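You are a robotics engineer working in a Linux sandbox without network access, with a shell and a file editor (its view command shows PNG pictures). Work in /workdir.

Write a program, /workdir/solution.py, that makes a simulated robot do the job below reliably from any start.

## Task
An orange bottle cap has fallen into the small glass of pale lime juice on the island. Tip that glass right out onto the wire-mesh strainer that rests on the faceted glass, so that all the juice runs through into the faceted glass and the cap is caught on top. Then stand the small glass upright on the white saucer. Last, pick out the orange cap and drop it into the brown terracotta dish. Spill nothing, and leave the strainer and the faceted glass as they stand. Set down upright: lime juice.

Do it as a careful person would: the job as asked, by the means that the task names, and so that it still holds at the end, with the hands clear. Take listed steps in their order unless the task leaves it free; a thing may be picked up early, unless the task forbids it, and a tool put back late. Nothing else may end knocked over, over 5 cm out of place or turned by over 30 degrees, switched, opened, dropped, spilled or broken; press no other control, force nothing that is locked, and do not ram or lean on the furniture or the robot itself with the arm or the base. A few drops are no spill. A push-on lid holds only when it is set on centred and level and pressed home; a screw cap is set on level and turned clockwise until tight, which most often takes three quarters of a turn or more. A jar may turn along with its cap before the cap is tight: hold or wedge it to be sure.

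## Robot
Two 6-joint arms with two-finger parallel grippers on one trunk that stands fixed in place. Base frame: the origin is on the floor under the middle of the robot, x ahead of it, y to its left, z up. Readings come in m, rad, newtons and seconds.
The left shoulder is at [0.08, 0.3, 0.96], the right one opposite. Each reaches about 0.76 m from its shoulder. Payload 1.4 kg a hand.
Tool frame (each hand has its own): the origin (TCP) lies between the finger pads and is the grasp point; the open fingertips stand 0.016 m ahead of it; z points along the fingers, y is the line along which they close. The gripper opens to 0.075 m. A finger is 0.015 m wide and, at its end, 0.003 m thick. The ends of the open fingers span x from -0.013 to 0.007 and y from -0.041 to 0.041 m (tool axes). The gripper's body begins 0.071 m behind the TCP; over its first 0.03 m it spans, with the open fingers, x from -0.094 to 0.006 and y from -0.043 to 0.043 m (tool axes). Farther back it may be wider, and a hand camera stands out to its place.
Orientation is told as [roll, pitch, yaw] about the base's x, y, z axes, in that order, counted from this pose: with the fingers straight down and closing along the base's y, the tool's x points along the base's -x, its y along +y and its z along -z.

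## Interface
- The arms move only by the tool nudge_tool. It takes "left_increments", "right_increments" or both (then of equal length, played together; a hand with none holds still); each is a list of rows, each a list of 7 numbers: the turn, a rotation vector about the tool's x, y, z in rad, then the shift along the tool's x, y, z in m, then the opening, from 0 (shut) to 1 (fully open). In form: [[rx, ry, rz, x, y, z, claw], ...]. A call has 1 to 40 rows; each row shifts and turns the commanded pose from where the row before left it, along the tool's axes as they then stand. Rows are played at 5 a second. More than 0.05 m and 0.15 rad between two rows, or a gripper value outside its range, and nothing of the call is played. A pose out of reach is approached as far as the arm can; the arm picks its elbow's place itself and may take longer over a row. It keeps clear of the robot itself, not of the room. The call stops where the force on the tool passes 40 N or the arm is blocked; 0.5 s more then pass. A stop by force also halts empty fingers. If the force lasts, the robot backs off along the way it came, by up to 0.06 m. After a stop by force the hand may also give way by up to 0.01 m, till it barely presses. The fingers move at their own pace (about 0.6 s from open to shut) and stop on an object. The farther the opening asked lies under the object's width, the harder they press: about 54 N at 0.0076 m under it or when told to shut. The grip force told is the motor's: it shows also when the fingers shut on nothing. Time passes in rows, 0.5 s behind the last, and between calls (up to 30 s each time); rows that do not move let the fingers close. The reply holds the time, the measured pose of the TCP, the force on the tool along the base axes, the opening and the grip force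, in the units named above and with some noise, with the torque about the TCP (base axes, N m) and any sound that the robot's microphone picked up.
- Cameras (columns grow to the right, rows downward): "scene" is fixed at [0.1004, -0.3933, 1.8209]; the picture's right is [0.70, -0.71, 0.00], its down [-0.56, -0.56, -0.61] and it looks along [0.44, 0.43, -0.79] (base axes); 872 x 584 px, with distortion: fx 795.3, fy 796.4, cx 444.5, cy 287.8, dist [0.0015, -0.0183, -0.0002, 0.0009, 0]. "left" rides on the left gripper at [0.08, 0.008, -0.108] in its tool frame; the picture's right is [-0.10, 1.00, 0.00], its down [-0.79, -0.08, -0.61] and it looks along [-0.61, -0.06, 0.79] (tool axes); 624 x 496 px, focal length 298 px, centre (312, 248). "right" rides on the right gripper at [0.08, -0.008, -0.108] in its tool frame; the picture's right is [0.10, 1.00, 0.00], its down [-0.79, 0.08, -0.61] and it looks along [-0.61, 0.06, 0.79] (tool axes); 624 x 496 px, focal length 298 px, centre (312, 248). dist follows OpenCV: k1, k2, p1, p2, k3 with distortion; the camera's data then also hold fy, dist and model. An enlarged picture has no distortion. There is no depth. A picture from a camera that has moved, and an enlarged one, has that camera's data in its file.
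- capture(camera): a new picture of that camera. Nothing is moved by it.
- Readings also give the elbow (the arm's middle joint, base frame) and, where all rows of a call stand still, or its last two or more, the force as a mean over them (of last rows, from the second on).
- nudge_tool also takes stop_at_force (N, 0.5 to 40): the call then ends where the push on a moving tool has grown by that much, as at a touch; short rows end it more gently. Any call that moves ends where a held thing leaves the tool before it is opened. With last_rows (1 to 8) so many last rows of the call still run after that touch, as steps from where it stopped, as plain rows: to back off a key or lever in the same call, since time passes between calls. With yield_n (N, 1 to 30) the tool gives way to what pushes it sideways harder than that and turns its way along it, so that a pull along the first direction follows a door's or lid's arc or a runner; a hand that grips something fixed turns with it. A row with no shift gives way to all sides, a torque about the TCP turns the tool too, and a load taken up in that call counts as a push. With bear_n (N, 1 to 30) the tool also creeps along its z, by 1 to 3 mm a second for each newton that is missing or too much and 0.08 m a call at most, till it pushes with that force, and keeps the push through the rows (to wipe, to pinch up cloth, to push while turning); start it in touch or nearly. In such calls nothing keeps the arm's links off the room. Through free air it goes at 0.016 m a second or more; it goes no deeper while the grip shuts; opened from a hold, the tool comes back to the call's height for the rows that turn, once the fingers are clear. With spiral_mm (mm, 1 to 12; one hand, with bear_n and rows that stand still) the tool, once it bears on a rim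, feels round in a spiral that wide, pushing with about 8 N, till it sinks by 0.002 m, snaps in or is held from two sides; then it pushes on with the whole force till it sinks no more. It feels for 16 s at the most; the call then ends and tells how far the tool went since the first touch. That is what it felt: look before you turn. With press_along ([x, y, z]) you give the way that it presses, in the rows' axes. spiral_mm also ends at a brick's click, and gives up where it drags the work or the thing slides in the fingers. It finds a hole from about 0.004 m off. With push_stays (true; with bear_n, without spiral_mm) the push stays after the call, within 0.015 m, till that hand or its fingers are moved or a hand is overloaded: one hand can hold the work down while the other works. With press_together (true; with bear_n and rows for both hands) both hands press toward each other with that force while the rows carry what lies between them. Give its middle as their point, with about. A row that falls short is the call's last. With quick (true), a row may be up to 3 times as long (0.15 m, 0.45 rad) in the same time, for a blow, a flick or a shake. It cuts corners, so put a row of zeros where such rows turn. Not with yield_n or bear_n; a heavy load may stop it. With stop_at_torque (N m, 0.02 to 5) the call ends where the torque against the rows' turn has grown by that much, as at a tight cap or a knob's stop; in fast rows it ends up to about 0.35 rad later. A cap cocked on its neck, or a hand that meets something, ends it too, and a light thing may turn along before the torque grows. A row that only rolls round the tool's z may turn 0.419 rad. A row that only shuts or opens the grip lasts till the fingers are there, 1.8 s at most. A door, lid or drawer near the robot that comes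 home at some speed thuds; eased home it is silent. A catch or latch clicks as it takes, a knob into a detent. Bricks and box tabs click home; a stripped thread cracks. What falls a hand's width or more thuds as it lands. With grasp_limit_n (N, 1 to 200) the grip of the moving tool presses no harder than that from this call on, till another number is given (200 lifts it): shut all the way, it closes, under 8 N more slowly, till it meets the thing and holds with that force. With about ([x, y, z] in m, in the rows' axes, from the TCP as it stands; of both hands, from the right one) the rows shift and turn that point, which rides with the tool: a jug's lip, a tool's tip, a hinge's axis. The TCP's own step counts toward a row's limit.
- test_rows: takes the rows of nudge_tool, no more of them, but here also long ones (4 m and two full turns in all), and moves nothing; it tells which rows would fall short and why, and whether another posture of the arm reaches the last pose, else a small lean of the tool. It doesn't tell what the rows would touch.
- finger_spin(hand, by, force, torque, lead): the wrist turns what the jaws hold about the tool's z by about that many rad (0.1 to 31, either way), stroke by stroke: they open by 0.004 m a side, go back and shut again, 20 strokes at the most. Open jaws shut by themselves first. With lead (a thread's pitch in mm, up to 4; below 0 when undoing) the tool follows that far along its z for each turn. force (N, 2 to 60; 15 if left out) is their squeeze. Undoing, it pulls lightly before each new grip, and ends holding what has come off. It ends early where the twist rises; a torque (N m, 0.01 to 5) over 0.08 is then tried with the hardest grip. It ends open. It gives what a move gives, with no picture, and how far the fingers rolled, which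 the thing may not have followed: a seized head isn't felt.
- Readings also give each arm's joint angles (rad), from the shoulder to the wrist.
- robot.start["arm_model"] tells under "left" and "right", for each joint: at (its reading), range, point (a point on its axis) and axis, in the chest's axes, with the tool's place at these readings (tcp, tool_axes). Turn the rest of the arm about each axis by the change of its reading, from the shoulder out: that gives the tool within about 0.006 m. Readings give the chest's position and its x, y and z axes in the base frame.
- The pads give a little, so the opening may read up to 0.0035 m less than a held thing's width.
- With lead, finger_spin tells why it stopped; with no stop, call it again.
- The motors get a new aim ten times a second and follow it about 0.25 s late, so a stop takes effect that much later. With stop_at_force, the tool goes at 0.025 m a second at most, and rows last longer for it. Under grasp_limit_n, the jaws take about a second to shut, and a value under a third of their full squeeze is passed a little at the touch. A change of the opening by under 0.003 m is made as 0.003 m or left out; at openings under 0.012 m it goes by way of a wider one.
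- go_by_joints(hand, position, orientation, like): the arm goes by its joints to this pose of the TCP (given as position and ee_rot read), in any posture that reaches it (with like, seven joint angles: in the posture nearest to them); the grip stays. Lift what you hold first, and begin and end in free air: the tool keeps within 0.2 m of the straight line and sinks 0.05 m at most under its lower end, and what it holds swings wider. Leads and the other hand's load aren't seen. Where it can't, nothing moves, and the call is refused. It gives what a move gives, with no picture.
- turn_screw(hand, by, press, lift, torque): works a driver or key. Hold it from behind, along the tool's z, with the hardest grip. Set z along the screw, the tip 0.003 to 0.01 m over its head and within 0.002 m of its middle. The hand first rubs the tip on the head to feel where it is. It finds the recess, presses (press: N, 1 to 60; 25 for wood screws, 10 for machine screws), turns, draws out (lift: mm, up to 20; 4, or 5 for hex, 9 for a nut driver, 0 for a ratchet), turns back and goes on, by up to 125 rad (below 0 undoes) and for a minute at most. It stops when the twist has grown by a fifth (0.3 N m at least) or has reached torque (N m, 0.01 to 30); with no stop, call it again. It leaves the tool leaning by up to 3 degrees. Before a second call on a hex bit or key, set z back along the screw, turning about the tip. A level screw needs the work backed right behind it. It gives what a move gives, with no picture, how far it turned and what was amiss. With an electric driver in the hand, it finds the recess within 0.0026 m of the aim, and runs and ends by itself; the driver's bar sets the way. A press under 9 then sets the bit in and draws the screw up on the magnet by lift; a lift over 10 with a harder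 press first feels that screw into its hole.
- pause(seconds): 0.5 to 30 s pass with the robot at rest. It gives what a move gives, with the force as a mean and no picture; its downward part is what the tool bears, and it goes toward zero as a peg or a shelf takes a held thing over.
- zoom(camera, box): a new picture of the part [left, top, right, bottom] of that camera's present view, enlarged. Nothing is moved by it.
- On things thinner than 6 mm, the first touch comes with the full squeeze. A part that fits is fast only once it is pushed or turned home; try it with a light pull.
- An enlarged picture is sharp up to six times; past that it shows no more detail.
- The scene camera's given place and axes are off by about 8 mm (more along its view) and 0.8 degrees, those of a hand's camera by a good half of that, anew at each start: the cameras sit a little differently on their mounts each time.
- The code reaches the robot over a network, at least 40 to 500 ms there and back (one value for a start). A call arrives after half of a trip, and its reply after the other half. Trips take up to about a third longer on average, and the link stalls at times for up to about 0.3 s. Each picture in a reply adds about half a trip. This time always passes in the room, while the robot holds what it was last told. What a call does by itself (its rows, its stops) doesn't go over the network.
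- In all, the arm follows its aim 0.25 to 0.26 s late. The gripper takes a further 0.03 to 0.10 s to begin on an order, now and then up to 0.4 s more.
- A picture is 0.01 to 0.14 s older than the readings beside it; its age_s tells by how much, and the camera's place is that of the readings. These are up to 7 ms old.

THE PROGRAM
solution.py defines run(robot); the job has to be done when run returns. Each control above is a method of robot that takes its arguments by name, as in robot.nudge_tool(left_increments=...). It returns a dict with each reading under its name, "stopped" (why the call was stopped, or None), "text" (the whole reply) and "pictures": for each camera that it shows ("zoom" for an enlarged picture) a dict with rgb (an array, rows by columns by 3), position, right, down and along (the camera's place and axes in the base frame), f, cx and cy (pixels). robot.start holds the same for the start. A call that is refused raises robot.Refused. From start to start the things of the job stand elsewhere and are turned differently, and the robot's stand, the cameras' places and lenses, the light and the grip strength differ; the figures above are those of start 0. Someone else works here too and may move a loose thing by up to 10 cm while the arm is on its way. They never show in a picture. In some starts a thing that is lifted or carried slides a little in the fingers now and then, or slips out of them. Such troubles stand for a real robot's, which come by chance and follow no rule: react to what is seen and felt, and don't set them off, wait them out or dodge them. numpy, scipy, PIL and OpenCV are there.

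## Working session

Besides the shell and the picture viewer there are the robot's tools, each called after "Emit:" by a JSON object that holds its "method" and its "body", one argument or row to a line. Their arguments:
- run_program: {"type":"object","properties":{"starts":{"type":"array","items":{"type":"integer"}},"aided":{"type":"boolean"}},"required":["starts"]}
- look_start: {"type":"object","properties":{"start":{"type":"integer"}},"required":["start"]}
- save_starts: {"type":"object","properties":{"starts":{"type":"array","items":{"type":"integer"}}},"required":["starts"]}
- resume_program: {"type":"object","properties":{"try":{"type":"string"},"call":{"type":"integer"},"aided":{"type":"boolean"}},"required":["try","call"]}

Start 0 reads:
t: 0.0
left_position: [0.399, 0.3012, 0.8886]
left_ee_rot: [-0.01, -0.016, -0.003]
left_force: [0.5, 0.4, 1.3]
left_moment: [0.02, 0.02, -0.02]
left_width: 0.075
left_grip_force: 0.1
left_joint angles: [-0.007, 0.456, 0.0, 1.627, 1.044, 1.56, -0.01]
left_elbow: [0.196, 0.3009, 1.197]
right_position: [0.3059, -0.3, 0.8844]
right_ee_rot: [0.005, -0.004, 0.002]
right_force: [-0.1, -0.5, -0.7]
right_moment: [0.0, 0.02, -0.01]
right_width: 0.075
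right_grip_force: 0.1
right_joint angles: [-0.002, 0.138, 0.0, 2.066, 0.934, 1.566, -0.003]
right_elbow: [0.1159, -0.2999, 1.2221]
chest position: [-0.0001, 0.0, 0.9599]
chest axes: [[1.0, 0.0, 0.0], [0.0, 1.0, 0.0], [0.0, 0.0, 1.0]]
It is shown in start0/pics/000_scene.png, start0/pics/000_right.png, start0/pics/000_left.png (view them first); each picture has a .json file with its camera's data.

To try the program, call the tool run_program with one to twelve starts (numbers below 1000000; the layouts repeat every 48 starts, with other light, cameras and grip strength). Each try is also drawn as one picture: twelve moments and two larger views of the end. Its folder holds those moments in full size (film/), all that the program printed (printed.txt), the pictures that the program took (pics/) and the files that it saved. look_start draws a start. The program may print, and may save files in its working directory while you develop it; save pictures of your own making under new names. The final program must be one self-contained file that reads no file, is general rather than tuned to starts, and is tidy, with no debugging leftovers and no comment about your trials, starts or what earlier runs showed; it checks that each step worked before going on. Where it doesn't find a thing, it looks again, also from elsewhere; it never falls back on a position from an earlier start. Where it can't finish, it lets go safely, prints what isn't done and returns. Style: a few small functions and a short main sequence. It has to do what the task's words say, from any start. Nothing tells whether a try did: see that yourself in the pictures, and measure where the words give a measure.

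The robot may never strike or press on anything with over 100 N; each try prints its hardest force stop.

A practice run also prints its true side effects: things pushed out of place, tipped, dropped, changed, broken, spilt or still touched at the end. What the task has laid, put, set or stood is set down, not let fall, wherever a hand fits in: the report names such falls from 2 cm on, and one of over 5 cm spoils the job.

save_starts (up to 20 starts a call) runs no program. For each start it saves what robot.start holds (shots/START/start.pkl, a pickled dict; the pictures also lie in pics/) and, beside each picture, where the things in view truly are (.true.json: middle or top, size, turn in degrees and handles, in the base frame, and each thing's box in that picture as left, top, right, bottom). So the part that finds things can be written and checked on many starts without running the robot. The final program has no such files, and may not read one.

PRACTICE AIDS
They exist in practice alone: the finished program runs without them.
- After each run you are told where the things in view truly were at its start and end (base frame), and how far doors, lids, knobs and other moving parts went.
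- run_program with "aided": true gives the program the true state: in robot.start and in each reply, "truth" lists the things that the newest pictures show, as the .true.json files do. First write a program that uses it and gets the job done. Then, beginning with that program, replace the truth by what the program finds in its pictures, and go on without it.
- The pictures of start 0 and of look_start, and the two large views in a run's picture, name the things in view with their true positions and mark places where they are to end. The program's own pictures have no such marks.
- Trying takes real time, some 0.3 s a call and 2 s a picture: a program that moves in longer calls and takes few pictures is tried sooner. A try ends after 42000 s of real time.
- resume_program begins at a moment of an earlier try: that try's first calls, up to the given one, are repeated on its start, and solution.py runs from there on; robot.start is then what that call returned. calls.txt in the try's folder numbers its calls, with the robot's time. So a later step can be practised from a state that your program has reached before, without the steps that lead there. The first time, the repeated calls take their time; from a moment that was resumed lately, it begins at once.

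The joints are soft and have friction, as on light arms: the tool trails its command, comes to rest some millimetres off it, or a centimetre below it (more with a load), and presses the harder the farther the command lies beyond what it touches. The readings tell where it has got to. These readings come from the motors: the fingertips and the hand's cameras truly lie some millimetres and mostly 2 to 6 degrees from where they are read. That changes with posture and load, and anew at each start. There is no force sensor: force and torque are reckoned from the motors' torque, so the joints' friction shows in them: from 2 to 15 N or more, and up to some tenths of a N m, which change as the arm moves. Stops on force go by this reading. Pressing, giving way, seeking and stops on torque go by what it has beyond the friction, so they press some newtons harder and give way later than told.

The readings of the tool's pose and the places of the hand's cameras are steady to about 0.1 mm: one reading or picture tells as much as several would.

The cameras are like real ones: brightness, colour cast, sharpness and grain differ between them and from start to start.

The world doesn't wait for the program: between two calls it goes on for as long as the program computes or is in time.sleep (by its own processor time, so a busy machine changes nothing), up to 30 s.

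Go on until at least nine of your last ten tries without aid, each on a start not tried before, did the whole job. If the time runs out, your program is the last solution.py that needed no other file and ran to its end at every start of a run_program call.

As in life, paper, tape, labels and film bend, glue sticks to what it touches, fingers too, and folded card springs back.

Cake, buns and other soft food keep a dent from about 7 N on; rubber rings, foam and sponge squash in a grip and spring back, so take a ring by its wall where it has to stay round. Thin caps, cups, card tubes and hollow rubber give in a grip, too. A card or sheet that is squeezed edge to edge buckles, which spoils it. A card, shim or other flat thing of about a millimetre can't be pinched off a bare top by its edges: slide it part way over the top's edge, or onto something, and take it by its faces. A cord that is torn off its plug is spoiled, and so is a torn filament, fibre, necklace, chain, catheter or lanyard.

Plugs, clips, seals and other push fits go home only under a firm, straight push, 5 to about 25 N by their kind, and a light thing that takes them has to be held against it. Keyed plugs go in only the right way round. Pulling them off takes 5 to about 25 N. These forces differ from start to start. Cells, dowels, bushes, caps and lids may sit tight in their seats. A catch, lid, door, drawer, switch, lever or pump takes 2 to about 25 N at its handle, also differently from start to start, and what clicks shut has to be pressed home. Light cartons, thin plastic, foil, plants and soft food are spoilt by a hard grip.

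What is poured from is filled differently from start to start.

```bash
cd /workdir; ls -laR . | head -50; cat start0/pics/*.json; nproc; free -g; python3 -c "import cv2, numpy, scipy; print(cv2.__version__, numpy.__version__, scipy.__version__)"; pip list 2>/dev/null
```

```text
.:
total 16
drwxr-xr-x  4 agent agent 4096 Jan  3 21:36 .
drwxr-xr-x 22 root  root  4096 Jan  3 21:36 ..
drwxr-xr-x  2 agent agent 4096 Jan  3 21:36 pics
drwxr-xr-x  3 agent agent 4096 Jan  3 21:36 start0

./pics:
total 8
drwxr-xr-x 2 agent agent 4096 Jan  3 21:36 .
drwxr-xr-x 4 agent agent 4096 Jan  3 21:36 ..

./start0:
total 12
drwxr-xr-x 3 agent agent 4096 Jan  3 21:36 .
drwxr-xr-x 4 agent agent 4096 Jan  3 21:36 ..
drwxr-xr-x 2 agent agent 4096 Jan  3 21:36 pics

./start0/pics:
total 1380
drwxr-xr-x 2 agent agent   4096 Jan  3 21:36 .
drwxr-xr-x 3 agent agent   4096 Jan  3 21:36 ..
-rw-r--r-- 1 agent agent    200 Jan  1  1970 000_left.json
-rw-r--r-- 1 agent agent 390407 Jan  1  1970 000_left.png
-rw-r--r-- 1 agent agent    197 Jan  1  1970 000_right.json
-rw-r--r-- 1 agent agent 402066 Jan  1  1970 000_right.png
-rw-r--r-- 1 agent agent    278 Jan  1  1970 000_scene.json
-rw-r--r-- 1 agent agent 592877 Jan  1  1970 000_scene.png
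{"position": [0.3174, 0.3113, 0.9953], "right": [0.1013, 0.9948, -0.0094], "down": [0.7768, -0.0732, 0.6255], "along": [0.6215, -0.0707, -0.7802], "f": 297.8, "cx": 312.0, "cy": 248.0, "age_s": 0.027}{"position": [0.2257, -0.3087, 0.9916], "right": [-0.0983, 0.9951, 0.005], "down": [0.7844, 0.0744, 0.6157], "along": [0.6124, 0.0645, -0.7879], "f": 297.8, "cx": 312.0, "cy": 248.0, "age_s": 0.02}{"position": [0.1004, -0.3933, 1.8209], "right": [0.7048, -0.7094, 0.0], "down": [-0.5594, -0.5559, -0.6149], "along": [0.4362, 0.4334, -0.7886], "f": 795.3, "cx": 444.5, "cy": 287.8, "fy": 796.4, "dist": [0.0015, -0.0183, -0.0002, 0.0009, 0], "model": "radial", "age_s": 0.045}2
               total        used        free      shared  buff/cache   available
Mem:               3           0           3           0           0           3
Swap:              0           0           0
4.12.0 2.3.5 1.16.1
```

View /workdir/start0/pics/000_scene.png

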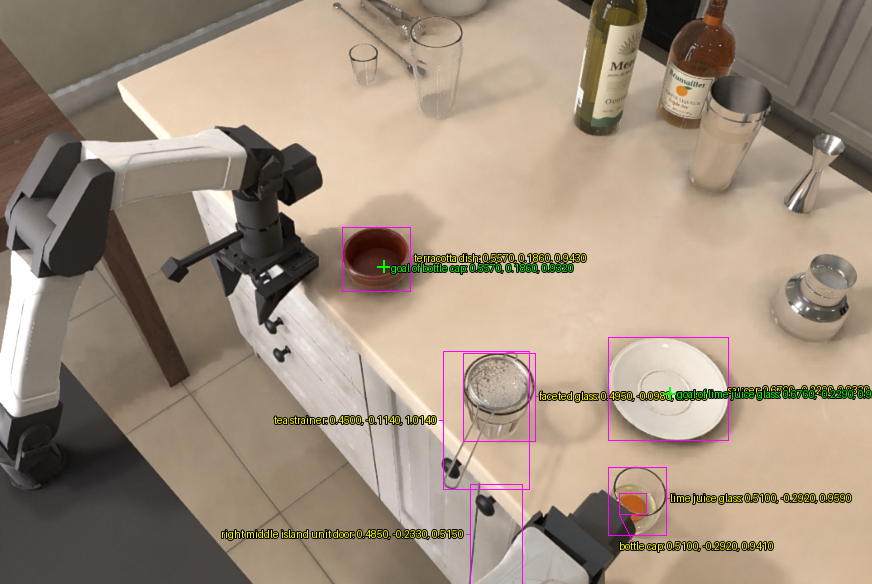

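View /workdir/start0/pics/000_right.png

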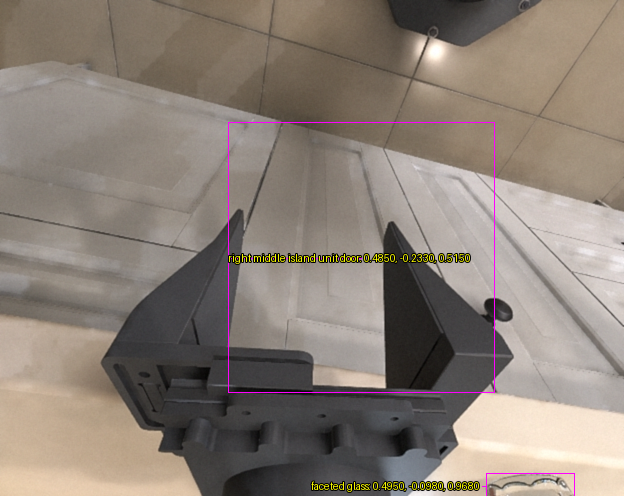

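View /workdir/start0/pics/000_left.png

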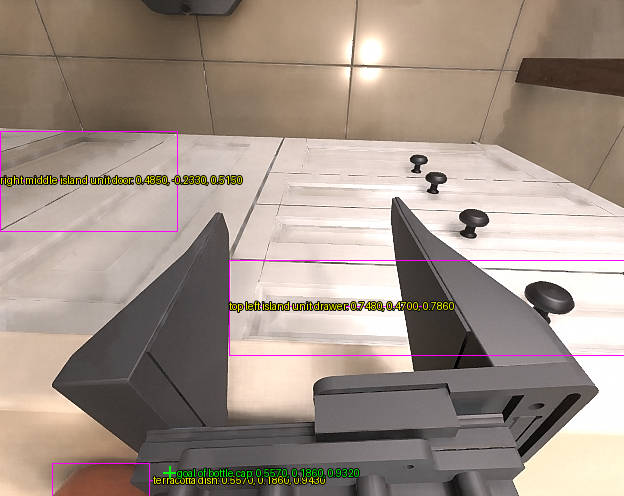

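Emit:
{"method": "save_starts", "body": {
  "starts": [0,1,2,3,4,5,6,7,8,9,10,11,12,13,14,15,16,17,18,19]
}}

```text
shots/0: start.pkl, pics/000_scene.true.json, pics/000_right.true.json, pics/000_left.true.json
shots/1: start.pkl, pics/000_scene.true.json, pics/000_right.true.json, pics/000_left.true.json
shots/2: start.pkl, pics/000_scene.true.json, pics/000_right.true.json, pics/000_left.true.json
shots/3: start.pkl, pics/000_scene.true.json, pics/000_right.true.json, pics/000_left.true.json
shots/4: start.pkl, pics/000_scene.true.json, pics/000_right.true.json, pics/000_left.true.json
shots/5: start.pkl, pics/000_scene.true.json, pics/000_right.true.json, pics/000_left.true.json
shots/6: start.pkl, pics/000_scene.true.json, pics/000_right.true.json, pics/000_left.true.json
shots/7: start.pkl, pics/000_scene.true.json, pics/000_right.true.json, pics/000_left.true.json
shots/8: start.pkl, pics/000_scene.true.json, pics/000_right.true.json, pics/000_left.true.json
shots/9: start.pkl, pics/000_scene.true.json, pics/000_right.true.json, pics/000_left.true.json
shots/10: start.pkl, pics/000_scene.true.json, pics/000_right.true.json, pics/000_left.true.json
shots/11: start.pkl, pics/000_scene.true.json, pics/000_right.true.json, pics/000_left.true.json
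shots/12: start.pkl, pics/000_scene.true.json, pics/000_right.true.json, pics/000_left.true.json
shots/13: start.pkl, pics/000_scene.true.json, pics/000_right.true.json, pics/000_left.true.json
shots/14: start.pkl, pics/000_scene.true.json, pics/000_right.true.json, pics/000_left.true.json
shots/15: start.pkl, pics/000_scene.true.json, pics/000_right.true.json, pics/000_left.true.json
shots/16: start.pkl, pics/000_scene.true.json, pics/000_right.true.json, pics/000_left.true.json
shots/17: start.pkl, pics/000_scene.true.json, pics/000_right.true.json, pics/000_left.true.json
shots/18: start.pkl, pics/000_scene.true.json, pics/000_right.true.json, pics/000_left.true.json
shots/19: start.pkl, pics/000_scene.true.json, pics/000_right.true.json, pics/000_left.true.json
```

```bash
cd /workdir; ls shots shots/0 shots/0/*; cat shots/0/pics/*scene*.true.json
```

```text
shots/0/start.pkl

shots:
0
1
10
11
12
13
14
15
16
17
18
19
2
3
4
5
6
7
8
9

shots/0:
pics
start.pkl

shots/0/pics:
000_left.json
000_left.png
000_left.true.json
000_right.json
000_right.png
000_right.true.json
000_scene.json
000_scene.png
000_scene.true.json
{"time_s": 0.0, "things": [{"name": "lime juice glass", "centre": [0.51, -0.292, 0.959], "size": [0.059, 0.058, 0.072], "yaw": -95.0, "tilt": 0, "foot_top_z": [0.923, 0.995], "box": [608, 467, 666, 535]}, {"name": "faceted glass", "centre": [0.495, -0.098, 0.968], "size": [0.084, 0.082, 0.09], "yaw": 80.0, "tilt": 0, "foot_top_z": [0.923, 1.013], "box": [463, 353, 535, 441]}, {"name": "salt saucer", "top": [0.676, -0.229, 0.929], "size": [0.07, 0.07], "yaw": -148.0}, {"name": "bottle cap", "centre": [0.51, -0.292, 0.941], "size": [0.032, 0.031, 0.024], "yaw": -95.0, "tilt": 0, "foot_top_z": [0.929, 0.952], "box": [619, 493, 646, 514]}, {"name": "terracotta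 dish", "centre": [0.557, 0.186, 0.943], "size": [0.094, 0.092, 0.039], "yaw": 131.0, "tilt": 0, "foot_top_z": [0.923, 0.962], "box": [342, 227, 410, 291]}, {"name": "tea strainer", "centre": [0.45, -0.114, 1.014], "size": [0.184, 0.065, 0.047], "yaw": 20.0, "tilt": 14, "foot_top_z": [0.969, 1.059], "handles": [[0.411, -0.128, 1.015]], "box": [443, 351, 529, 489]}, {"name": "saucer", "centre": [0.676, -0.229, 0.933], "size": [0.15, 0.148, 0.02], "yaw": -148.0, "tilt": 0, "foot_top_z": [0.923, 0.943], "box": [608, 337, 728, 440]}, {"name": "top left island unit drawer", "centre": [0.748, 0.47, 0.786], "handles": [[0.518, 0.491, 0.803]], "moves": "slides", "axis": [-1.0, 0.09, 0.0], "now": 0.0, "shut_open": [0.0, 0.475]}, {"name": "right middle island unit door", "centre": [0.485, -0.233, 0.515], "handles": [[0.462, -0.123, 0.754]], "moves": "turns", "axis": [0.0, 0.0, 1.0], "pivot": [0.463, -0.375, 0.514], "now": 0.0, "shut_open": [0.0, 108.0], "box": [470, 484, 522, 587]}]}
```

Emit:
{"method": "save_starts", "body": {
  "starts": [20,21,22,23,24,25,26,27,28,29,30,31,32,33,34,35,36,37,38,39]
}}

```text
shots/20: start.pkl, pics/000_scene.true.json, pics/000_right.true.json, pics/000_left.true.json
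shots/21: start.pkl, pics/000_scene.true.json, pics/000_right.true.json, pics/000_left.true.json
shots/22: start.pkl, pics/000_scene.true.json, pics/000_right.true.json, pics/000_left.true.json
shots/23: start.pkl, pics/000_scene.true.json, pics/000_right.true.json, pics/000_left.true.json
shots/24: start.pkl, pics/000_scene.true.json, pics/000_right.true.json, pics/000_left.true.json
shots/25: start.pkl, pics/000_scene.true.json, pics/000_right.true.json, pics/000_left.true.json
shots/26: start.pkl, pics/000_scene.true.json, pics/000_right.true.json, pics/000_left.true.json
shots/27: start.pkl, pics/000_scene.true.json, pics/000_right.true.json, pics/000_left.true.json
shots/28: start.pkl, pics/000_scene.true.json, pics/000_right.true.json, pics/000_left.true.json
shots/29: start.pkl, pics/000_scene.true.json, pics/000_right.true.json, pics/000_left.true.json
shots/30: start.pkl, pics/000_scene.true.json, pics/000_right.true.json, pics/000_left.true.json
shots/31: start.pkl, pics/000_scene.true.json, pics/000_right.true.json, pics/000_left.true.json
shots/32: start.pkl, pics/000_scene.true.json, pics/000_right.true.json, pics/000_left.true.json
shots/33: start.pkl, pics/000_scene.true.json, pics/000_right.true.json, pics/000_left.true.json
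shots/34: start.pkl, pics/000_scene.true.json, pics/000_right.true.json, pics/000_left.true.json
shots/35: start.pkl, pics/000_scene.true.json, pics/000_right.true.json, pics/000_left.true.json
shots/36: start.pkl, pics/000_scene.true.json, pics/000_right.true.json, pics/000_left.true.json
shots/37: start.pkl, pics/000_scene.true.json, pics/000_right.true.json, pics/000_left.true.json
shots/38: start.pkl, pics/000_scene.true.json, pics/000_right.true.json, pics/000_left.true.json
shots/39: start.pkl, pics/000_scene.true.json, pics/000_right.true.json, pics/000_left.true.json
```

Emit:
{"method": "save_starts", "body": {
  "starts": [40,41,42,43,44,45,46,47]
}}

```text
shots/40: start.pkl, pics/000_scene.true.json, pics/000_right.true.json, pics/000_left.true.json
shots/41: start.pkl, pics/000_scene.true.json, pics/000_right.true.json, pics/000_left.true.json
shots/42: start.pkl, pics/000_scene.true.json, pics/000_right.true.json, pics/000_left.true.json
shots/43: start.pkl, pics/000_scene.true.json, pics/000_right.true.json, pics/000_left.true.json
shots/44: start.pkl, pics/000_scene.true.json, pics/000_right.true.json, pics/000_left.true.json
shots/45: start.pkl, pics/000_scene.true.json, pics/000_right.true.json, pics/000_left.true.json
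shots/46: start.pkl, pics/000_scene.true.json, pics/000_right.true.json, pics/000_left.true.json
shots/47: start.pkl, pics/000_scene.true.json, pics/000_right.true.json, pics/000_left.true.json
```

```bash
cd /workdir; python3 -c "
import pickle, json
d=pickle.load(open('shots/0/start.pkl','rb'))
for k,v in d.items():
    if k!='pictures': print(k, v)
for k,v in d['pictures'].items(): print(k, {a:(b if a!='rgb' else b.shape) for a,b in v.items()})
for s in range(48):
    t=json.load(open(f'shots/{s}/pics/000_scene.true.json'))
    c=json.load(open(f'shots/{s}/pics/000_scene.json'))
    print(s, c['position'], c['along'], c['f'])
    for th in t['things']:
        if 'island' in th['name']: continue
        print('   ', th['name'], th.get('centre',th.get('top')), th.get('size'), th.get('yaw'), th.get('tilt'), th.get('foot_top_z'), th.get('handles',''))
" > /tmp/o.txt; head -150 /tmp/o.txt
```

```text
stopped None
text t: 0.0
left_position: [0.399, 0.3012, 0.8886]
left_ee_rot: [-0.01, -0.016, -0.003]
left_force: [0.5, 0.4, 1.3]
left_moment: [0.02, 0.02, -0.02]
left_width: 0.075
left_grip_force: 0.1
left_joint angles: [-0.007, 0.456, 0.0, 1.627, 1.044, 1.56, -0.01]
left_elbow: [0.196, 0.3009, 1.197]
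right_position: [0.3059, -0.3, 0.8844]
right_ee_rot: [0.005, -0.004, 0.002]
right_force: [-0.1, -0.5, -0.7]
right_moment: [0.0, 0.02, -0.01]
right_width: 0.075
right_grip_force: 0.1
right_joint angles: [-0.002, 0.138, 0.0, 2.066, 0.934, 1.566, -0.003]
right_elbow: [0.1159, -0.2999, 1.2221]
chest position: [-0.0001, 0.0, 0.9599]
chest axes: [[1.0, 0.0, 0.0], [0.0, 1.0, 0.0], [0.0, 0.0, 1.0]]
t 0.0
left_position [0.399, 0.3012, 0.8886]
left_ee_rot [-0.01, -0.016, -0.003]
left_force [0.5, 0.4, 1.3]
left_moment [0.02, 0.02, -0.02]
left_width 0.075
left_grip_force 0.1
left_joint angles [-0.007, 0.456, 0.0, 1.627, 1.044, 1.56, -0.01]
left_elbow [0.196, 0.3009, 1.197]
right_position [0.3059, -0.3, 0.8844]
right_ee_rot [0.005, -0.004, 0.002]
right_force [-0.1, -0.5, -0.7]
right_moment [0.0, 0.02, -0.01]
right_width 0.075
right_grip_force 0.1
right_joint angles [-0.002, 0.138, 0.0, 2.066, 0.934, 1.566, -0.003]
right_elbow [0.1159, -0.2999, 1.2221]
chest position [-0.0001, 0.0, 0.9599]
chest axes [[1.0, 0.0, 0.0], [0.0, 1.0, 0.0], [0.0, 0.0, 1.0]]
arm_model {'left': {'at': [-0.00716, 0.45518, 0.0, 1.62682, 1.04336, 1.55998, -0.01065], 'range': [[-2.58309, 3.01942], [-1.53589, 2.05949], [0.0, 0.0], [0.03491, 3.05433], [-1.53589, 1.53589], [0.03491, 3.10669], [-2.05949, 2.05949]], 'point': [[0.06, 0.3, -0.0409], [0.08, 0.3001, 0.0], [0.08, 0.3001, 0.0], [0.196, 0.301, 0.2371], [0.4391, 0.3027, 0.1696], [0.4798, 0.303, 0.0962], [0.4409, 0.3023, 0.0603]], 'axis': [[0.0, 0.0, -1.0], [-0.0072, 1.0, 0.0], [0.0, 0.0, 0.0], [-0.0072, 1.0, 0.0], [-0.0072, 1.0, 0.0], [0.9998, 0.0072, 0.0162], [-0.0163, 0.0108, 0.9998]], 'slides': [False, False, False, False, False, False, False], 'tcp': [0.399, 0.3011, -0.0714], 'tool_axes': [[-0.9999, 0.0035, -0.0164], [0.0037, 0.9999, -0.0107], [0.0163, -0.0108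, -0.9998]]}, 'right': {'at': [-0.00262, 0.13701, 0.0, 2.06664, 0.93358, 1.56521, -0.00349], 'range': [[-2.58309, 3.01942], [-1.53589, 2.05949], [0.0, 0.0], [0.03491, 3.05433], [-1.53589, 1.53589], [0.03491, 3.10669], [-2.05949, 2.05949]], 'point': [[0.06, -0.3, -0.0409], [0.08, -0.3, 0.0], [0.08, -0.3, 0.0], [0.1161, -0.3001, 0.2615], [0.3491, -0.3007, 0.165], [0.3889, -0.3009, 0.0912], [0.3496, -0.3006, 0.0557]], 'axis': [[0.0, 0.0, 1.0], [0.0026, 1.0, 0.0], [0.0, 0.0, 0.0], [0.0026, 1.0, 0.0], [0.0026, 1.0, 0.0], [-1.0, 0.0026, -0.0043], [0.0043, 0.0056, -1.0]], 'slides': [False, False, False, False, False, False, False], 'tcp': [0.3061, -0.2999, -0.0755], 'tool_axes': [[-1.0, -0.001, -0.0043], [-0.001, 1.0, 0.0056], [0.0043, 0.0056, -1.0]]}}
scene {'position': array([ 0.1004, -0.3933,  1.8209]), 'right': array([ 0.7048, -0.7094,  0.    ]), 'down': array([-0.5594, -0.5559, -0.6149]), 'along': array([ 0.4362,  0.4334, -0.7886]), 'f': 795.3, 'cx': 444.5, 'cy': 287.8, 'fy': 796.4, 'dist': array([ 0.0015, -0.0183, -0.0002,  0.0009,  0.    ]), 'model': 'radial', 'age_s': 0.045, 'rgb': (584, 872, 3)}
right {'position': array([ 0.2257, -0.3087,  0.9916]), 'right': array([-0.0983,  0.9951,  0.005 ]), 'down': array([0.7844, 0.0744, 0.6157]), 'along': array([ 0.6124,  0.0645, -0.7879]), 'f': 297.8, 'cx': 312.0, 'cy': 248.0, 'age_s': 0.02, 'rgb': (496, 624, 3)}
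left {'position': array([0.3174, 0.3113, 0.9953]), 'right': array([ 0.1013,  0.9948, -0.0094]), 'down': array([ 0.7768, -0.0732,  0.6255]), 'along': array([ 0.6215, -0.0707, -0.7802]), 'f': 297.8, 'cx': 312.0, 'cy': 248.0, 'age_s': 0.027, 'rgb': (496, 624, 3)}
0 [0.1004, -0.3933, 1.8209] [0.4362, 0.4334, -0.7886] 795.3
    lime juice glass [0.51, -0.292, 0.959] [0.059, 0.058, 0.072] -95.0 0 [0.923, 0.995] 
    faceted glass [0.495, -0.098, 0.968] [0.084, 0.082, 0.09] 80.0 0 [0.923, 1.013] 
    salt saucer [0.676, -0.229, 0.929] [0.07, 0.07] -148.0 None None 
    bottle cap [0.51, -0.292, 0.941] [0.032, 0.031, 0.024] -95.0 0 [0.929, 0.952] 
    terracotta dish [0.557, 0.186, 0.943] [0.094, 0.092, 0.039] 131.0 0 [0.923, 0.962] 
    tea strainer [0.45, -0.114, 1.014] [0.184, 0.065, 0.047] 20.0 14 [0.969, 1.059] [[0.411, -0.128, 1.015]]
    saucer [0.676, -0.229, 0.933] [0.15, 0.148, 0.02] -148.0 0 [0.923, 0.943] 
1 [0.1125, 0.6312, 2.1167] [0.2835, -0.5108, -0.8116] 785.3
    lime juice glass [0.538, -0.262, 0.95] [0.059, 0.058, 0.072] -90.0 0 [0.914, 0.986] 
    faceted glass [0.601, -0.04, 0.959] [0.084, 0.082, 0.09] -68.0 0 [0.914, 1.004] 
    salt saucer [0.717, -0.362, 0.92] [0.07, 0.07] -86.0 None None 
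    terracotta dish [0.645, 0.131, 0.934] [0.094, 0.092, 0.039] -96.0 0 [0.914, 0.953] 
    tea strainer [0.631, -0.002, 1.005] [0.184, 0.065, 0.047] -128.0 14 [0.96, 1.05] [[0.656, 0.03, 1.006]]
    saucer [0.717, -0.362, 0.924] [0.15, 0.148, 0.02] -86.0 0 [0.914, 0.934] 
2 [0.0849, 0.5075, 1.7413] [0.3746, -0.5571, -0.7412] 548.5
    lime juice glass [0.527, -0.22, 0.953] [0.059, 0.058, 0.072] -89.0 0 [0.917, 0.989] 
    faceted glass [0.657, -0.013, 0.962] [0.084, 0.082, 0.09] -64.0 0 [0.917, 1.007] 
    salt saucer [0.694, -0.176, 0.924] [0.07, 0.07] -88.0 None None 
    terracotta dish [0.514, 0.2, 0.937] [0.094, 0.092, 0.039] 175.0 0 [0.917, 0.957] 
    saucer [0.694, -0.176, 0.927] [0.15, 0.148, 0.02] -88.0 0 [0.917, 0.937] 
3 [0.1778, 0.8588, 1.6023] [0.2263, -0.8111, -0.5394] 588.5
    lime juice glass [0.49, -0.249, 0.959] [0.059, 0.058, 0.072] -85.0 0 [0.923, 0.995] 
    faceted glass [0.493, -0.134, 0.968] [0.084, 0.082, 0.09] -33.0 0 [0.923, 1.013] 
    salt saucer [0.664, -0.144, 0.93] [0.07, 0.07] 175.0 None None 
    terracotta dish [0.559, 0.127, 0.943] [0.094, 0.092, 0.039] 146.0 0 [0.923, 0.963] 
    tea strainer [0.496, -0.086, 1.015] [0.184, 0.065, 0.047] -93.0 14 [0.97, 1.06] [[0.498, -0.045, 1.015]]
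    saucer [0.664, -0.144, 0.933] [0.15, 0.148, 0.02] 175.0 0 [0.923, 0.943] 
4 [0.6138, -0.5454, 1.8598] [-0.256, 0.4667, -0.8465] 534.3
    lime juice glass [0.463, -0.22, 0.956] [0.059, 0.058, 0.072] -91.0 0 [0.92, 0.992] 
    faceted glass [0.429, 0.024, 0.965] [0.084, 0.082, 0.09] -100.0 0 [0.92, 1.01] 
    salt saucer [0.607, -0.333, 0.926] [0.07, 0.07] 6.0 None None 
    bottle cap [0.463, -0.22, 0.938] [0.032, 0.031, 0.024] -91.0 0 [0.926, 0.95] 
    terracotta dish [0.437, 0.164, 0.94] [0.094, 0.092, 0.039] -61.0 0 [0.92, 0.959] 
    saucer [0.607, -0.333, 0.93] [0.15, 0.148, 0.02] 6.0 0 [0.92, 0.94] 
    tea strainer [0.474, 0.041, 1.012] [0.184, 0.065, 0.047] -160.0 14 [0.967, 1.057] [[0.513, 0.055, 1.012]]
5 [0.9577, -0.6005, 2.1492] [-0.4138, 0.391, -0.8221] 742.6
    lime juice glass [0.438, -0.275, 0.961] [0.059, 0.058, 0.072] -95.0 0 [0.925, 0.997] 
    faceted glass [0.451, 0.036, 0.97] [0.084, 0.082, 0.09] 130.0 0 [0.925, 1.015] 
    salt saucer [0.592, -0.351, 0.931] [0.07, 0.07] 98.0 None None 
    bottle cap [0.438, -0.275, 0.943] [0.032, 0.031, 0.024] -95.0 0 [0.931, 0.954] 
    terracotta dish [0.451, 0.223, 0.944] [0.094, 0.092, 0.039] 6.0 0 [0.925, 0.964] 
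    tea strainer [0.434, -0.01, 1.016] [0.184, 0.065, 0.047] 70.0 14 [0.971, 1.061] [[0.42, -0.048, 1.016]]
    saucer [0.592, -0.351, 0.935] [0.15, 0.148, 0.02] 98.0 0 [0.925, 0.945] 
6 [0.0968, -0.5429, 1.7665] [0.4553, 0.477, -0.7518] 605.8
    lime juice glass [0.544, -0.189, 0.958] [0.059, 0.058, 0.072] -88.0 0 [0.922, 0.994] 
    faceted glass [0.512, -0.057, 0.967] [0.084, 0.082, 0.09] -143.0 0 [0.922, 1.012] 
    salt saucer [0.722, -0.321, 0.928] [0.07, 0.07] -2.0 None None 
    bottle cap [0.544, -0.189, 0.94] [0.032, 0.031, 0.024] -88.0 0 [0.928, 0.952] 
    terracotta dish [0.642, 0.199, 0.942] [0.094, 0.092, 0.039] 128.0 0 [0.922, 0.961] 
    tea strainer [0.556, -0.076, 1.013] [0.184, 0.065, 0.047] 157.0 14 [0.968, 1.058] [[0.594, -0.093, 1.014]]
    saucer [0.722, -0.321, 0.932] [0.15, 0.148, 0.02] -2.0 0 [0.922, 0.942] 
7 [0.4564, 0.6321, 1.7612] [0.0274, -0.7047, -0.7089] 732.0
    lime juice glass [0.556, -0.275, 0.957] [0.059, 0.058, 0.072] -88.0 0 [0.921, 0.993] 
    faceted glass [0.571, -0.023, 0.966] [0.084, 0.082, 0.09] -132.0 0 [0.921, 1.011] 
    salt saucer [0.683, -0.237, 0.927] [0.07, 0.07] 99.0 None None 
    terracotta dish [0.618, 0.17, 0.941] [0.094, 0.092, 0.039] -73.0 0 [0.921, 0.96] 
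    saucer [0.683, -0.237, 0.931] [0.15, 0.148, 0.02] 99.0 0 [0.921, 0.941] 
    tea strainer [0.618, -0.034, 1.012] [0.184, 0.065, 0.047] 168.0 14 [0.967, 1.057] [[0.658, -0.043, 1.013]]
8 [-0.05, -0.5607, 2.095] [0.4232, 0.409, -0.8085] 795.3
    lime juice glass [0.534, -0.251, 0.963] [0.059, 0.058, 0.072] -90.0 0 [0.927, 0.999] 
    faceted glass [0.608, -0.048, 0.972] [0.084, 0.082, 0.09] -8.0 0 [0.927, 1.017] 
    salt saucer [0.706, -0.238, 0.934] [0.07, 0.07] -92.0 None None 
    bottle cap [0.534, -0.251, 0.945] [0.032, 0.031, 0.024] -90.0 0 [0.933, 0.957] 
    terracotta dish [0.614, 0.23, 0.947] [0.094, 0.092, 0.039] 76.0 0 [0.927, 0.967] 
    saucer [0.706, -0.238, 0.937] [0.15, 0.148, 0.02] -92.0 0 [0.927, 0.947] 
    tea strainer [0.59, -0.003, 1.019] [0.184, 0.065, 0.047] -69.0 14 [0.974, 1.064] [[0.575, 0.036, 1.019]]
9 [1.0235, -0.4544, 1.7527] [-0.4908, 0.4226, -0.7619] 584.0
    lime juice glass [0.532, -0.257, 0.957] [0.059, 0.058, 0.072] -90.0 0 [0.921, 0.993] 
    faceted glass [0.564, -0.164, 0.966] [0.084, 0.082, 0.09] -82.0 0 [0.921, 1.011] 
    salt saucer [0.702, -0.33, 0.927] [0.07, 0.07] 92.0 None None 
    bottle cap [0.532, -0.257, 0.938] [0.032, 0.031, 0.024] -90.0 0 [0.927, 0.95] 
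    terracotta dish [0.633, 0.253, 0.94] [0.094, 0.092, 0.039] 30.0 0 [0.921, 0.96] 
    tea strainer [0.603, -0.134, 1.012] [0.184, 0.065, 0.047] -143.0 14 [0.967, 1.057] [[0.635, -0.109, 1.012]]
    saucer [0.702, -0.33, 0.931] [0.15, 0.148, 0.02] 92.0 0 [0.921, 0.941] 
10 [0.2371, 0.5544, 1.7546] [0.2828, -0.5833, -0.7614] 597.2
    lime juice glass [0.573, -0.271, 0.95] [0.059, 0.058, 0.072] -88.0 0 [0.914, 0.986] 
    faceted glass [0.529, -0.035, 0.959] [0.084, 0.082, 0.09] -119.0 0 [0.914, 1.004] 
    salt saucer [0.745, -0.223, 0.92] [0.07, 0.07] 134.0 None None 
    terracotta dish [0.642, 0.201, 0.934] [0.094, 0.092, 0.039] 178.0 0 [0.914, 0.954] 
    tea strainer [0.577, -0.035, 1.006] [0.184, 0.065, 0.047] -179.0 14 [0.961, 1.051] [[0.619, -0.034, 1.006]]
    saucer [0.745, -0.223, 0.924] [0.15, 0.148, 0.02] 134.0 0 [0.914, 0.934] 
11 [0.5541, -0.6555, 1.8464] [-0.1377, 0.5447, -0.8272] 560.5
    lime juice glass [0.463, -0.283, 0.958] [0.059, 0.058, 0.072] -90.0 0 [0.922, 0.994] 
    faceted glass [0.554, -0.049, 0.967] [0.084, 0.082, 0.09] 162.0 0 [0.922, 1.012] 
    salt saucer [0.624, -0.391, 0.928] [0.07, 0.07] 66.0 None None 
    bottle cap [0.463, -0.283, 0.939] [0.032, 0.031, 0.024] -90.0 0 [0.928, 0.951] 
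    terracotta dish [0.606, 0.182, 0.941] [0.094, 0.092, 0.039] -78.0 0 [0.922, 0.961] 
    saucer [0.624, -0.391, 0.932] [0.15, 0.148, 0.02] 66.0 0 [0.922, 0.942] 
    tea strainer [0.563, -0.096, 1.013] [0.184, 0.065, 0.047] 102.0 14 [0.968, 1.058] [[0.571, -0.136, 1.013]]
12 [0.181, -0.5341, 1.8709] [0.2366, 0.6349, -0.7355] 795.3
    lime juice glass [0.437, -0.125, 0.954] [0.059, 0.058, 0.072] -96.0 0 [0.918, 0.99] 
    faceted glass [0.447, 0.203, 0.963] [0.084, 0.082, 0.09] 16.0 0 [0.918, 1.008] 
    salt saucer [0.626, -0.055, 0.924] [0.07, 0.07] -115.0 None None 
    bottle cap [0.437, -0.125, 0.936] [0.032, 0.031, 0.024] -96.0 0 [0.924, 0.947] 
    terracotta dish [0.6, 0.169, 0.937] [0.094, 0.092, 0.039] -67.0 0 [0.918, 0.957] 
    tea strainer [0.412, 0.237, 1.009] [0.184, 0.065, 0.047] -44.0 14 [0.964, 1.054] [[0.382, 0.266, 1.009]]
13 [0.3464, -0.8178, 1.6488] [0.0375, 0.8359, -0.5476] 740.4
    lime juice glass [0.411, -0.111, 0.965] [0.059, 0.058, 0.072] -88.0 0 [0.929, 1.001] 
    faceted glass [0.468, 0.029, 0.974] [0.084, 0.082, 0.09] -6.0 0 [0.929, 1.019] 
    salt saucer [0.569, -0.212, 0.936] [0.07, 0.07] 93.0 None None 
    terracotta dish [0.534, 0.24, 0.949] [0.094, 0.092, 0.039] 50.0 0 [0.929, 0.969] 
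    tea strainer [0.449, 0.073, 1.021] [0.184, 0.065, 0.047] -66.0 14 [0.976, 1.066] [[0.432, 0.111, 1.021]]
    saucer [0.569, -0.212, 0.939] [0.15, 0.148, 0.02] 93.0 0 [0.929, 0.949] 
14 [0.0543, 0.7357, 2.0322] [0.2796, -0.5747, -0.7691] 795.3
    lime juice glass [0.483, -0.259, 0.95] [0.059, 0.058, 0.072] -88.0 0 [0.914, 0.986] 
    faceted glass [0.459, -0.004, 0.959] [0.084, 0.082, 0.09] -135.0 0 [0.914, 1.004] 
```

```bash
cd /workdir; mkdir -p dev; cat > dev/table.py <<'E'
import pickle, json, numpy as np
for s in range(48):
    T={}
    for cam in ['scene','left','right']:
        t=json.load(open(f'shots/{s}/pics/000_{cam}.true.json'))
        for th in t['things']: T.setdefault(th['name'],th)
    d=pickle.load(open(f'shots/{s}/start.pkl','rb'))
    c=d['pictures']['scene']
    g=lambda n: T[n]['centre'][:2] if n in T else None
    G,F=g('lime juice glass'),g('faceted glass')
    print(s,'G',G,'F',F,'S',g('saucer'),'D',g('terracotta dish'),'hdl',(T['tea strainer']['yaw']%360-180) if 'tea strainer' in T else None,'z',[v['foot_top_z'][0] for k,v in T.items() if k in('faceted glass','saucer','terracotta dish')][:1], 'dGF',round(np.hypot(G[0]-F[0],G[1]-F[1]),3) if G and F else None, c['rgb'].shape[:2], d['right_position'][0], d['left_position'][0], [k for k in T if 'island' not in k and k not in ('lime juice glass','faceted glass','saucer','terracotta dish','tea strainer','salt saucer','bottle cap')])
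E
python3 dev/table.py
python3 -c "
from PIL import Image, ImageDraw
for k in range(4):
    W=Image.new('RGB',(654*3,438*4))
    for i in range(12):
        s=k*12+i
        im=Image.open(f'/workdir/shots/{s}/pics/000_scene.png').convert('RGB'); im.thumbnail((654,438))
        ImageDraw.Draw(im).text((5,5),str(s),fill='red')
        W.paste(im,((i%3)*654,(i//3)*438))
    W.save(f'/workdir/dev/m{k}.jpg',quality=90)
"
```

```text
0 G [0.51, -0.292] F [0.495, -0.098] S [0.676, -0.229] D [0.557, 0.186] hdl -160.0 z [0.923] dGF 0.195 (584, 872) 0.3059 0.399 []
1 G [0.538, -0.262] F [0.601, -0.04] S [0.717, -0.362] D [0.645, 0.131] hdl 52.0 z [0.914] dGF 0.231 (584, 872) 0.3057 0.3969 []
2 G [0.527, -0.22] F [0.657, -0.013] S [0.694, -0.176] D [0.514, 0.2] hdl None z [0.917] dGF 0.244 (584, 872) 0.306 0.3061 []
3 G [0.49, -0.249] F [0.493, -0.134] S [0.664, -0.144] D [0.559, 0.127] hdl 87.0 z [0.923] dGF 0.115 (584, 872) 0.3067 0.2366 []
4 G [0.463, -0.22] F [0.429, 0.024] S [0.607, -0.333] D [0.437, 0.164] hdl 20.0 z [0.92] dGF 0.246 (584, 872) 0.306 0.3057 []
5 G [0.438, -0.275] F [0.451, 0.036] S [0.592, -0.351] D [0.451, 0.223] hdl -110.0 z [0.925] dGF 0.311 (584, 872) 0.2374 0.3054 []
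6 G [0.544, -0.189] F [0.512, -0.057] S [0.722, -0.321] D [0.642, 0.199] hdl -23.0 z [0.922] dGF 0.136 (584, 872) 0.3057 0.3058 []
7 G [0.556, -0.275] F [0.571, -0.023] S [0.683, -0.237] D [0.618, 0.17] hdl -12.0 z [0.921] dGF 0.252 (584, 872) 0.3981 0.3022 []
8 G [0.534, -0.251] F [0.608, -0.048] S [0.706, -0.238] D [0.614, 0.23] hdl 111.0 z [0.927] dGF 0.216 (584, 872) 0.3059 0.306 []
9 G [0.532, -0.257] F [0.564, -0.164] S [0.702, -0.33] D [0.633, 0.253] hdl 37.0 z [0.921] dGF 0.098 (584, 872) 0.304 0.3021 []
10 G [0.573, -0.271] F [0.529, -0.035] S [0.745, -0.223] D [0.642, 0.201] hdl 1.0 z [0.914] dGF 0.24 (584, 872) 0.3964 0.3977 []
11 G [0.463, -0.283] F [0.554, -0.049] S [0.624, -0.391] D [0.606, 0.182] hdl -78.0 z [0.922] dGF 0.251 (584, 872) 0.3018 0.3061 []
12 G [0.437, -0.125] F [0.447, 0.203] S None D [0.6, 0.169] hdl 136.0 z [0.918] dGF 0.328 (584, 872) 0.2415 0.3056 []
13 G [0.411, -0.111] F [0.468, 0.029] S [0.569, -0.212] D [0.534, 0.24] hdl 114.0 z [0.929] dGF 0.151 (584, 872) 0.2363 0.3068 []
14 G [0.483, -0.259] F [0.459, -0.004] S [0.627, -0.319] D [0.609, 0.098] hdl -15.0 z [0.914] dGF 0.256 (584, 872) 0.3056 0.3053 []
15 G [0.517, -0.14] F [0.527, 0.037] S [0.682, -0.226] D [0.604, 0.229] hdl -103.0 z [0.917] dGF 0.177 (584, 872) 0.3058 0.3064 []
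16 G [0.471, -0.253] F [0.424, -0.114] S [0.643, -0.221] D [0.531, 0.136] hdl -152.0 z [0.912] dGF 0.147 (584, 872) 0.3058 0.2371 ['shot glass']
17 G [0.546, -0.28] F [0.52, -0.093] S [0.693, -0.382] D [0.517, 0.242] hdl -72.0 z [0.911] dGF 0.189 (584, 872) 0.3985 0.3065 []
18 G [0.537, -0.298] F [0.484, -0.053] S [0.697, -0.336] D [0.453, 0.208] hdl -66.0 z [0.929] dGF 0.251 (584, 872) 0.308 0.3003 []
19 G [0.563, -0.258] F [0.53, 0.085] S [0.708, -0.237] D [0.665, 0.082] hdl 161.0 z [0.926] dGF 0.345 (584, 872) 0.3959 0.3072 []
20 G [0.521, -0.304] F [0.578, -0.166] S [0.682, -0.388] D [0.656, 0.04] hdl 108.0 z [0.922] dGF 0.149 (584, 872) 0.3055 0.3058 []
21 G [0.425, -0.171] F [0.445, -0.021] S None D [0.539, 0.235] hdl 167.0 z [0.914] dGF 0.151 (584, 872) 0.2363 0.3059 []
22 G [0.444, -0.228] F [0.536, -0.006] S None D [0.518, 0.277] hdl 105.0 z [0.929] dGF 0.24 (584, 872) 0.2368 0.3058 []
23 G [0.415, -0.145] F [0.393, 0.166] S None D [0.514, 0.162] hdl 116.0 z [0.913] dGF 0.312 (584, 872) 0.2348 0.3128 []
24 G [0.544, -0.176] F [0.664, 0.045] S [0.692, -0.155] D [0.544, 0.293] hdl None z [0.918] dGF 0.251 (584, 872) 0.3066 0.3062 []
25 G [0.533, -0.183] F [0.529, -0.051] S [0.697, -0.251] D [0.647, 0.168] hdl 153.0 z [0.923] dGF 0.132 (584, 872) 0.3086 0.3974 []
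26 G [0.566, -0.125] F [0.651, 0.14] S [0.725, -0.262] D [0.565, 0.341] hdl 57.0 z [0.913] dGF 0.278 (584, 872) 0.3971 0.3963 []
27 G [0.479, -0.2] F [0.43, 0.097] S [0.639, -0.264] D [0.582, 0.113] hdl 142.0 z [0.919] dGF 0.301 (584, 872) 0.3063 0.2988 []
28 G [0.567, -0.148] F [0.663, 0.021] S [0.7, -0.274] D [0.58, 0.177] hdl 148.0 z [0.923] dGF 0.194 (584, 872) 0.3972 0.3046 []
29 G [0.543, -0.256] F [0.558, 0.092] S [0.711, -0.242] D [0.723, 0.165] hdl 24.0 z [0.915] dGF 0.348 (584, 872) 0.3067 0.3974 []
30 G [0.47, -0.232] F [0.419, 0.053] S [0.645, -0.252] D [0.439, 0.243] hdl 63.0 z [0.919] dGF 0.29 (584, 872) 0.3081 0.2951 []
31 G [0.536, -0.225] F [0.498, -0.045] S [0.699, -0.171] D [0.593, 0.257] hdl 84.0 z [0.924] dGF 0.184 (584, 872) 0.3057 0.3078 []
32 G [0.547, -0.231] F [0.505, -0.029] S [0.684, -0.139] D [0.526, 0.284] hdl 31.0 z [0.917] dGF 0.206 (584, 872) 0.3065 0.3048 []
33 G [0.515, -0.296] F [0.639, -0.163] S [0.656, -0.34] D [0.606, 0.208] hdl -158.0 z [0.917] dGF 0.182 (584, 872) 0.3038 0.3937 []
34 G [0.519, -0.22] F [0.485, -0.025] S [0.664, -0.142] D [0.641, 0.176] hdl -8.0 z [0.93] dGF 0.198 (584, 872) 0.3068 0.3058 []
35 G [0.43, -0.24] F [0.517, -0.099] S [0.579, -0.3] D [0.536, 0.227] hdl None z [0.928] dGF 0.166 (584, 872) 0.2359 0.3052 ['pint glass']
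36 G [0.441, -0.3] F [0.45, -0.129] S [0.627, -0.266] D [0.545, 0.025] hdl 160.0 z [0.929] dGF 0.171 (584, 872) 0.2375 0.306 []
37 G [0.521, -0.231] F [0.57, 0.025] S [0.651, -0.195] D [0.484, 0.215] hdl 1.0 z [0.918] dGF 0.261 (584, 872) 0.3084 0.3072 []
38 G [0.57, -0.204] F [0.586, 0.096] S [0.712, -0.334] D [0.623, 0.239] hdl -63.0 z [0.915] dGF 0.3 (584, 872) 0.3938 0.399 []
39 G [0.546, -0.235] F [0.631, -0.018] S [0.729, -0.244] D [0.581, 0.218] hdl -85.0 z [0.914] dGF 0.233 (584, 872) 0.3933 0.3071 []
40 G [0.535, -0.131] F [0.576, 0.08] S [0.663, -0.207] D [0.523, 0.245] hdl -42.0 z [0.916] dGF 0.215 (584, 872) 0.3077 0.3029 []
41 G [0.542, -0.271] F [0.622, -0.045] S [0.691, -0.364] D [0.627, 0.159] hdl 131.0 z [0.925] dGF 0.24 (584, 872) 0.3063 0.3063 []
42 G [0.556, -0.183] F [0.525, 0.102] S [0.699, -0.256] D [0.529, 0.3] hdl -32.0 z [0.926] dGF 0.287 (584, 872) 0.3046 0.3068 []
43 G [0.556, -0.198] F [0.68, 0.01] S [0.713, -0.307] D [0.534, 0.312] hdl -84.0 z [0.917] dGF 0.242 (584, 872) 0.3978 0.303 []
44 G [0.44, -0.337] F [0.588, -0.159] S [0.493, -0.538] D [0.749, 0.053] hdl None z [0.917] dGF 0.231 (584, 872) 0.1806 0.3958 ['lime half']
45 G [0.446, -0.213] F [0.48, -0.033] S [0.63, -0.259] D [0.53, 0.253] hdl 91.0 z [0.916] dGF 0.183 (584, 872) 0.2998 0.236 []
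46 G [0.62, -0.208] F [0.575, -0.027] S [0.781, -0.248] D [0.645, 0.327] hdl 16.0 z [0.919] dGF 0.187 (584, 872) 0.3967 0.3965 []
47 G [0.454, -0.272] F [0.524, -0.127] S [0.601, -0.348] D [0.545, 0.114] hdl None z [0.916] dGF 0.161 (584, 872) 0.2506 0.3055 []
```

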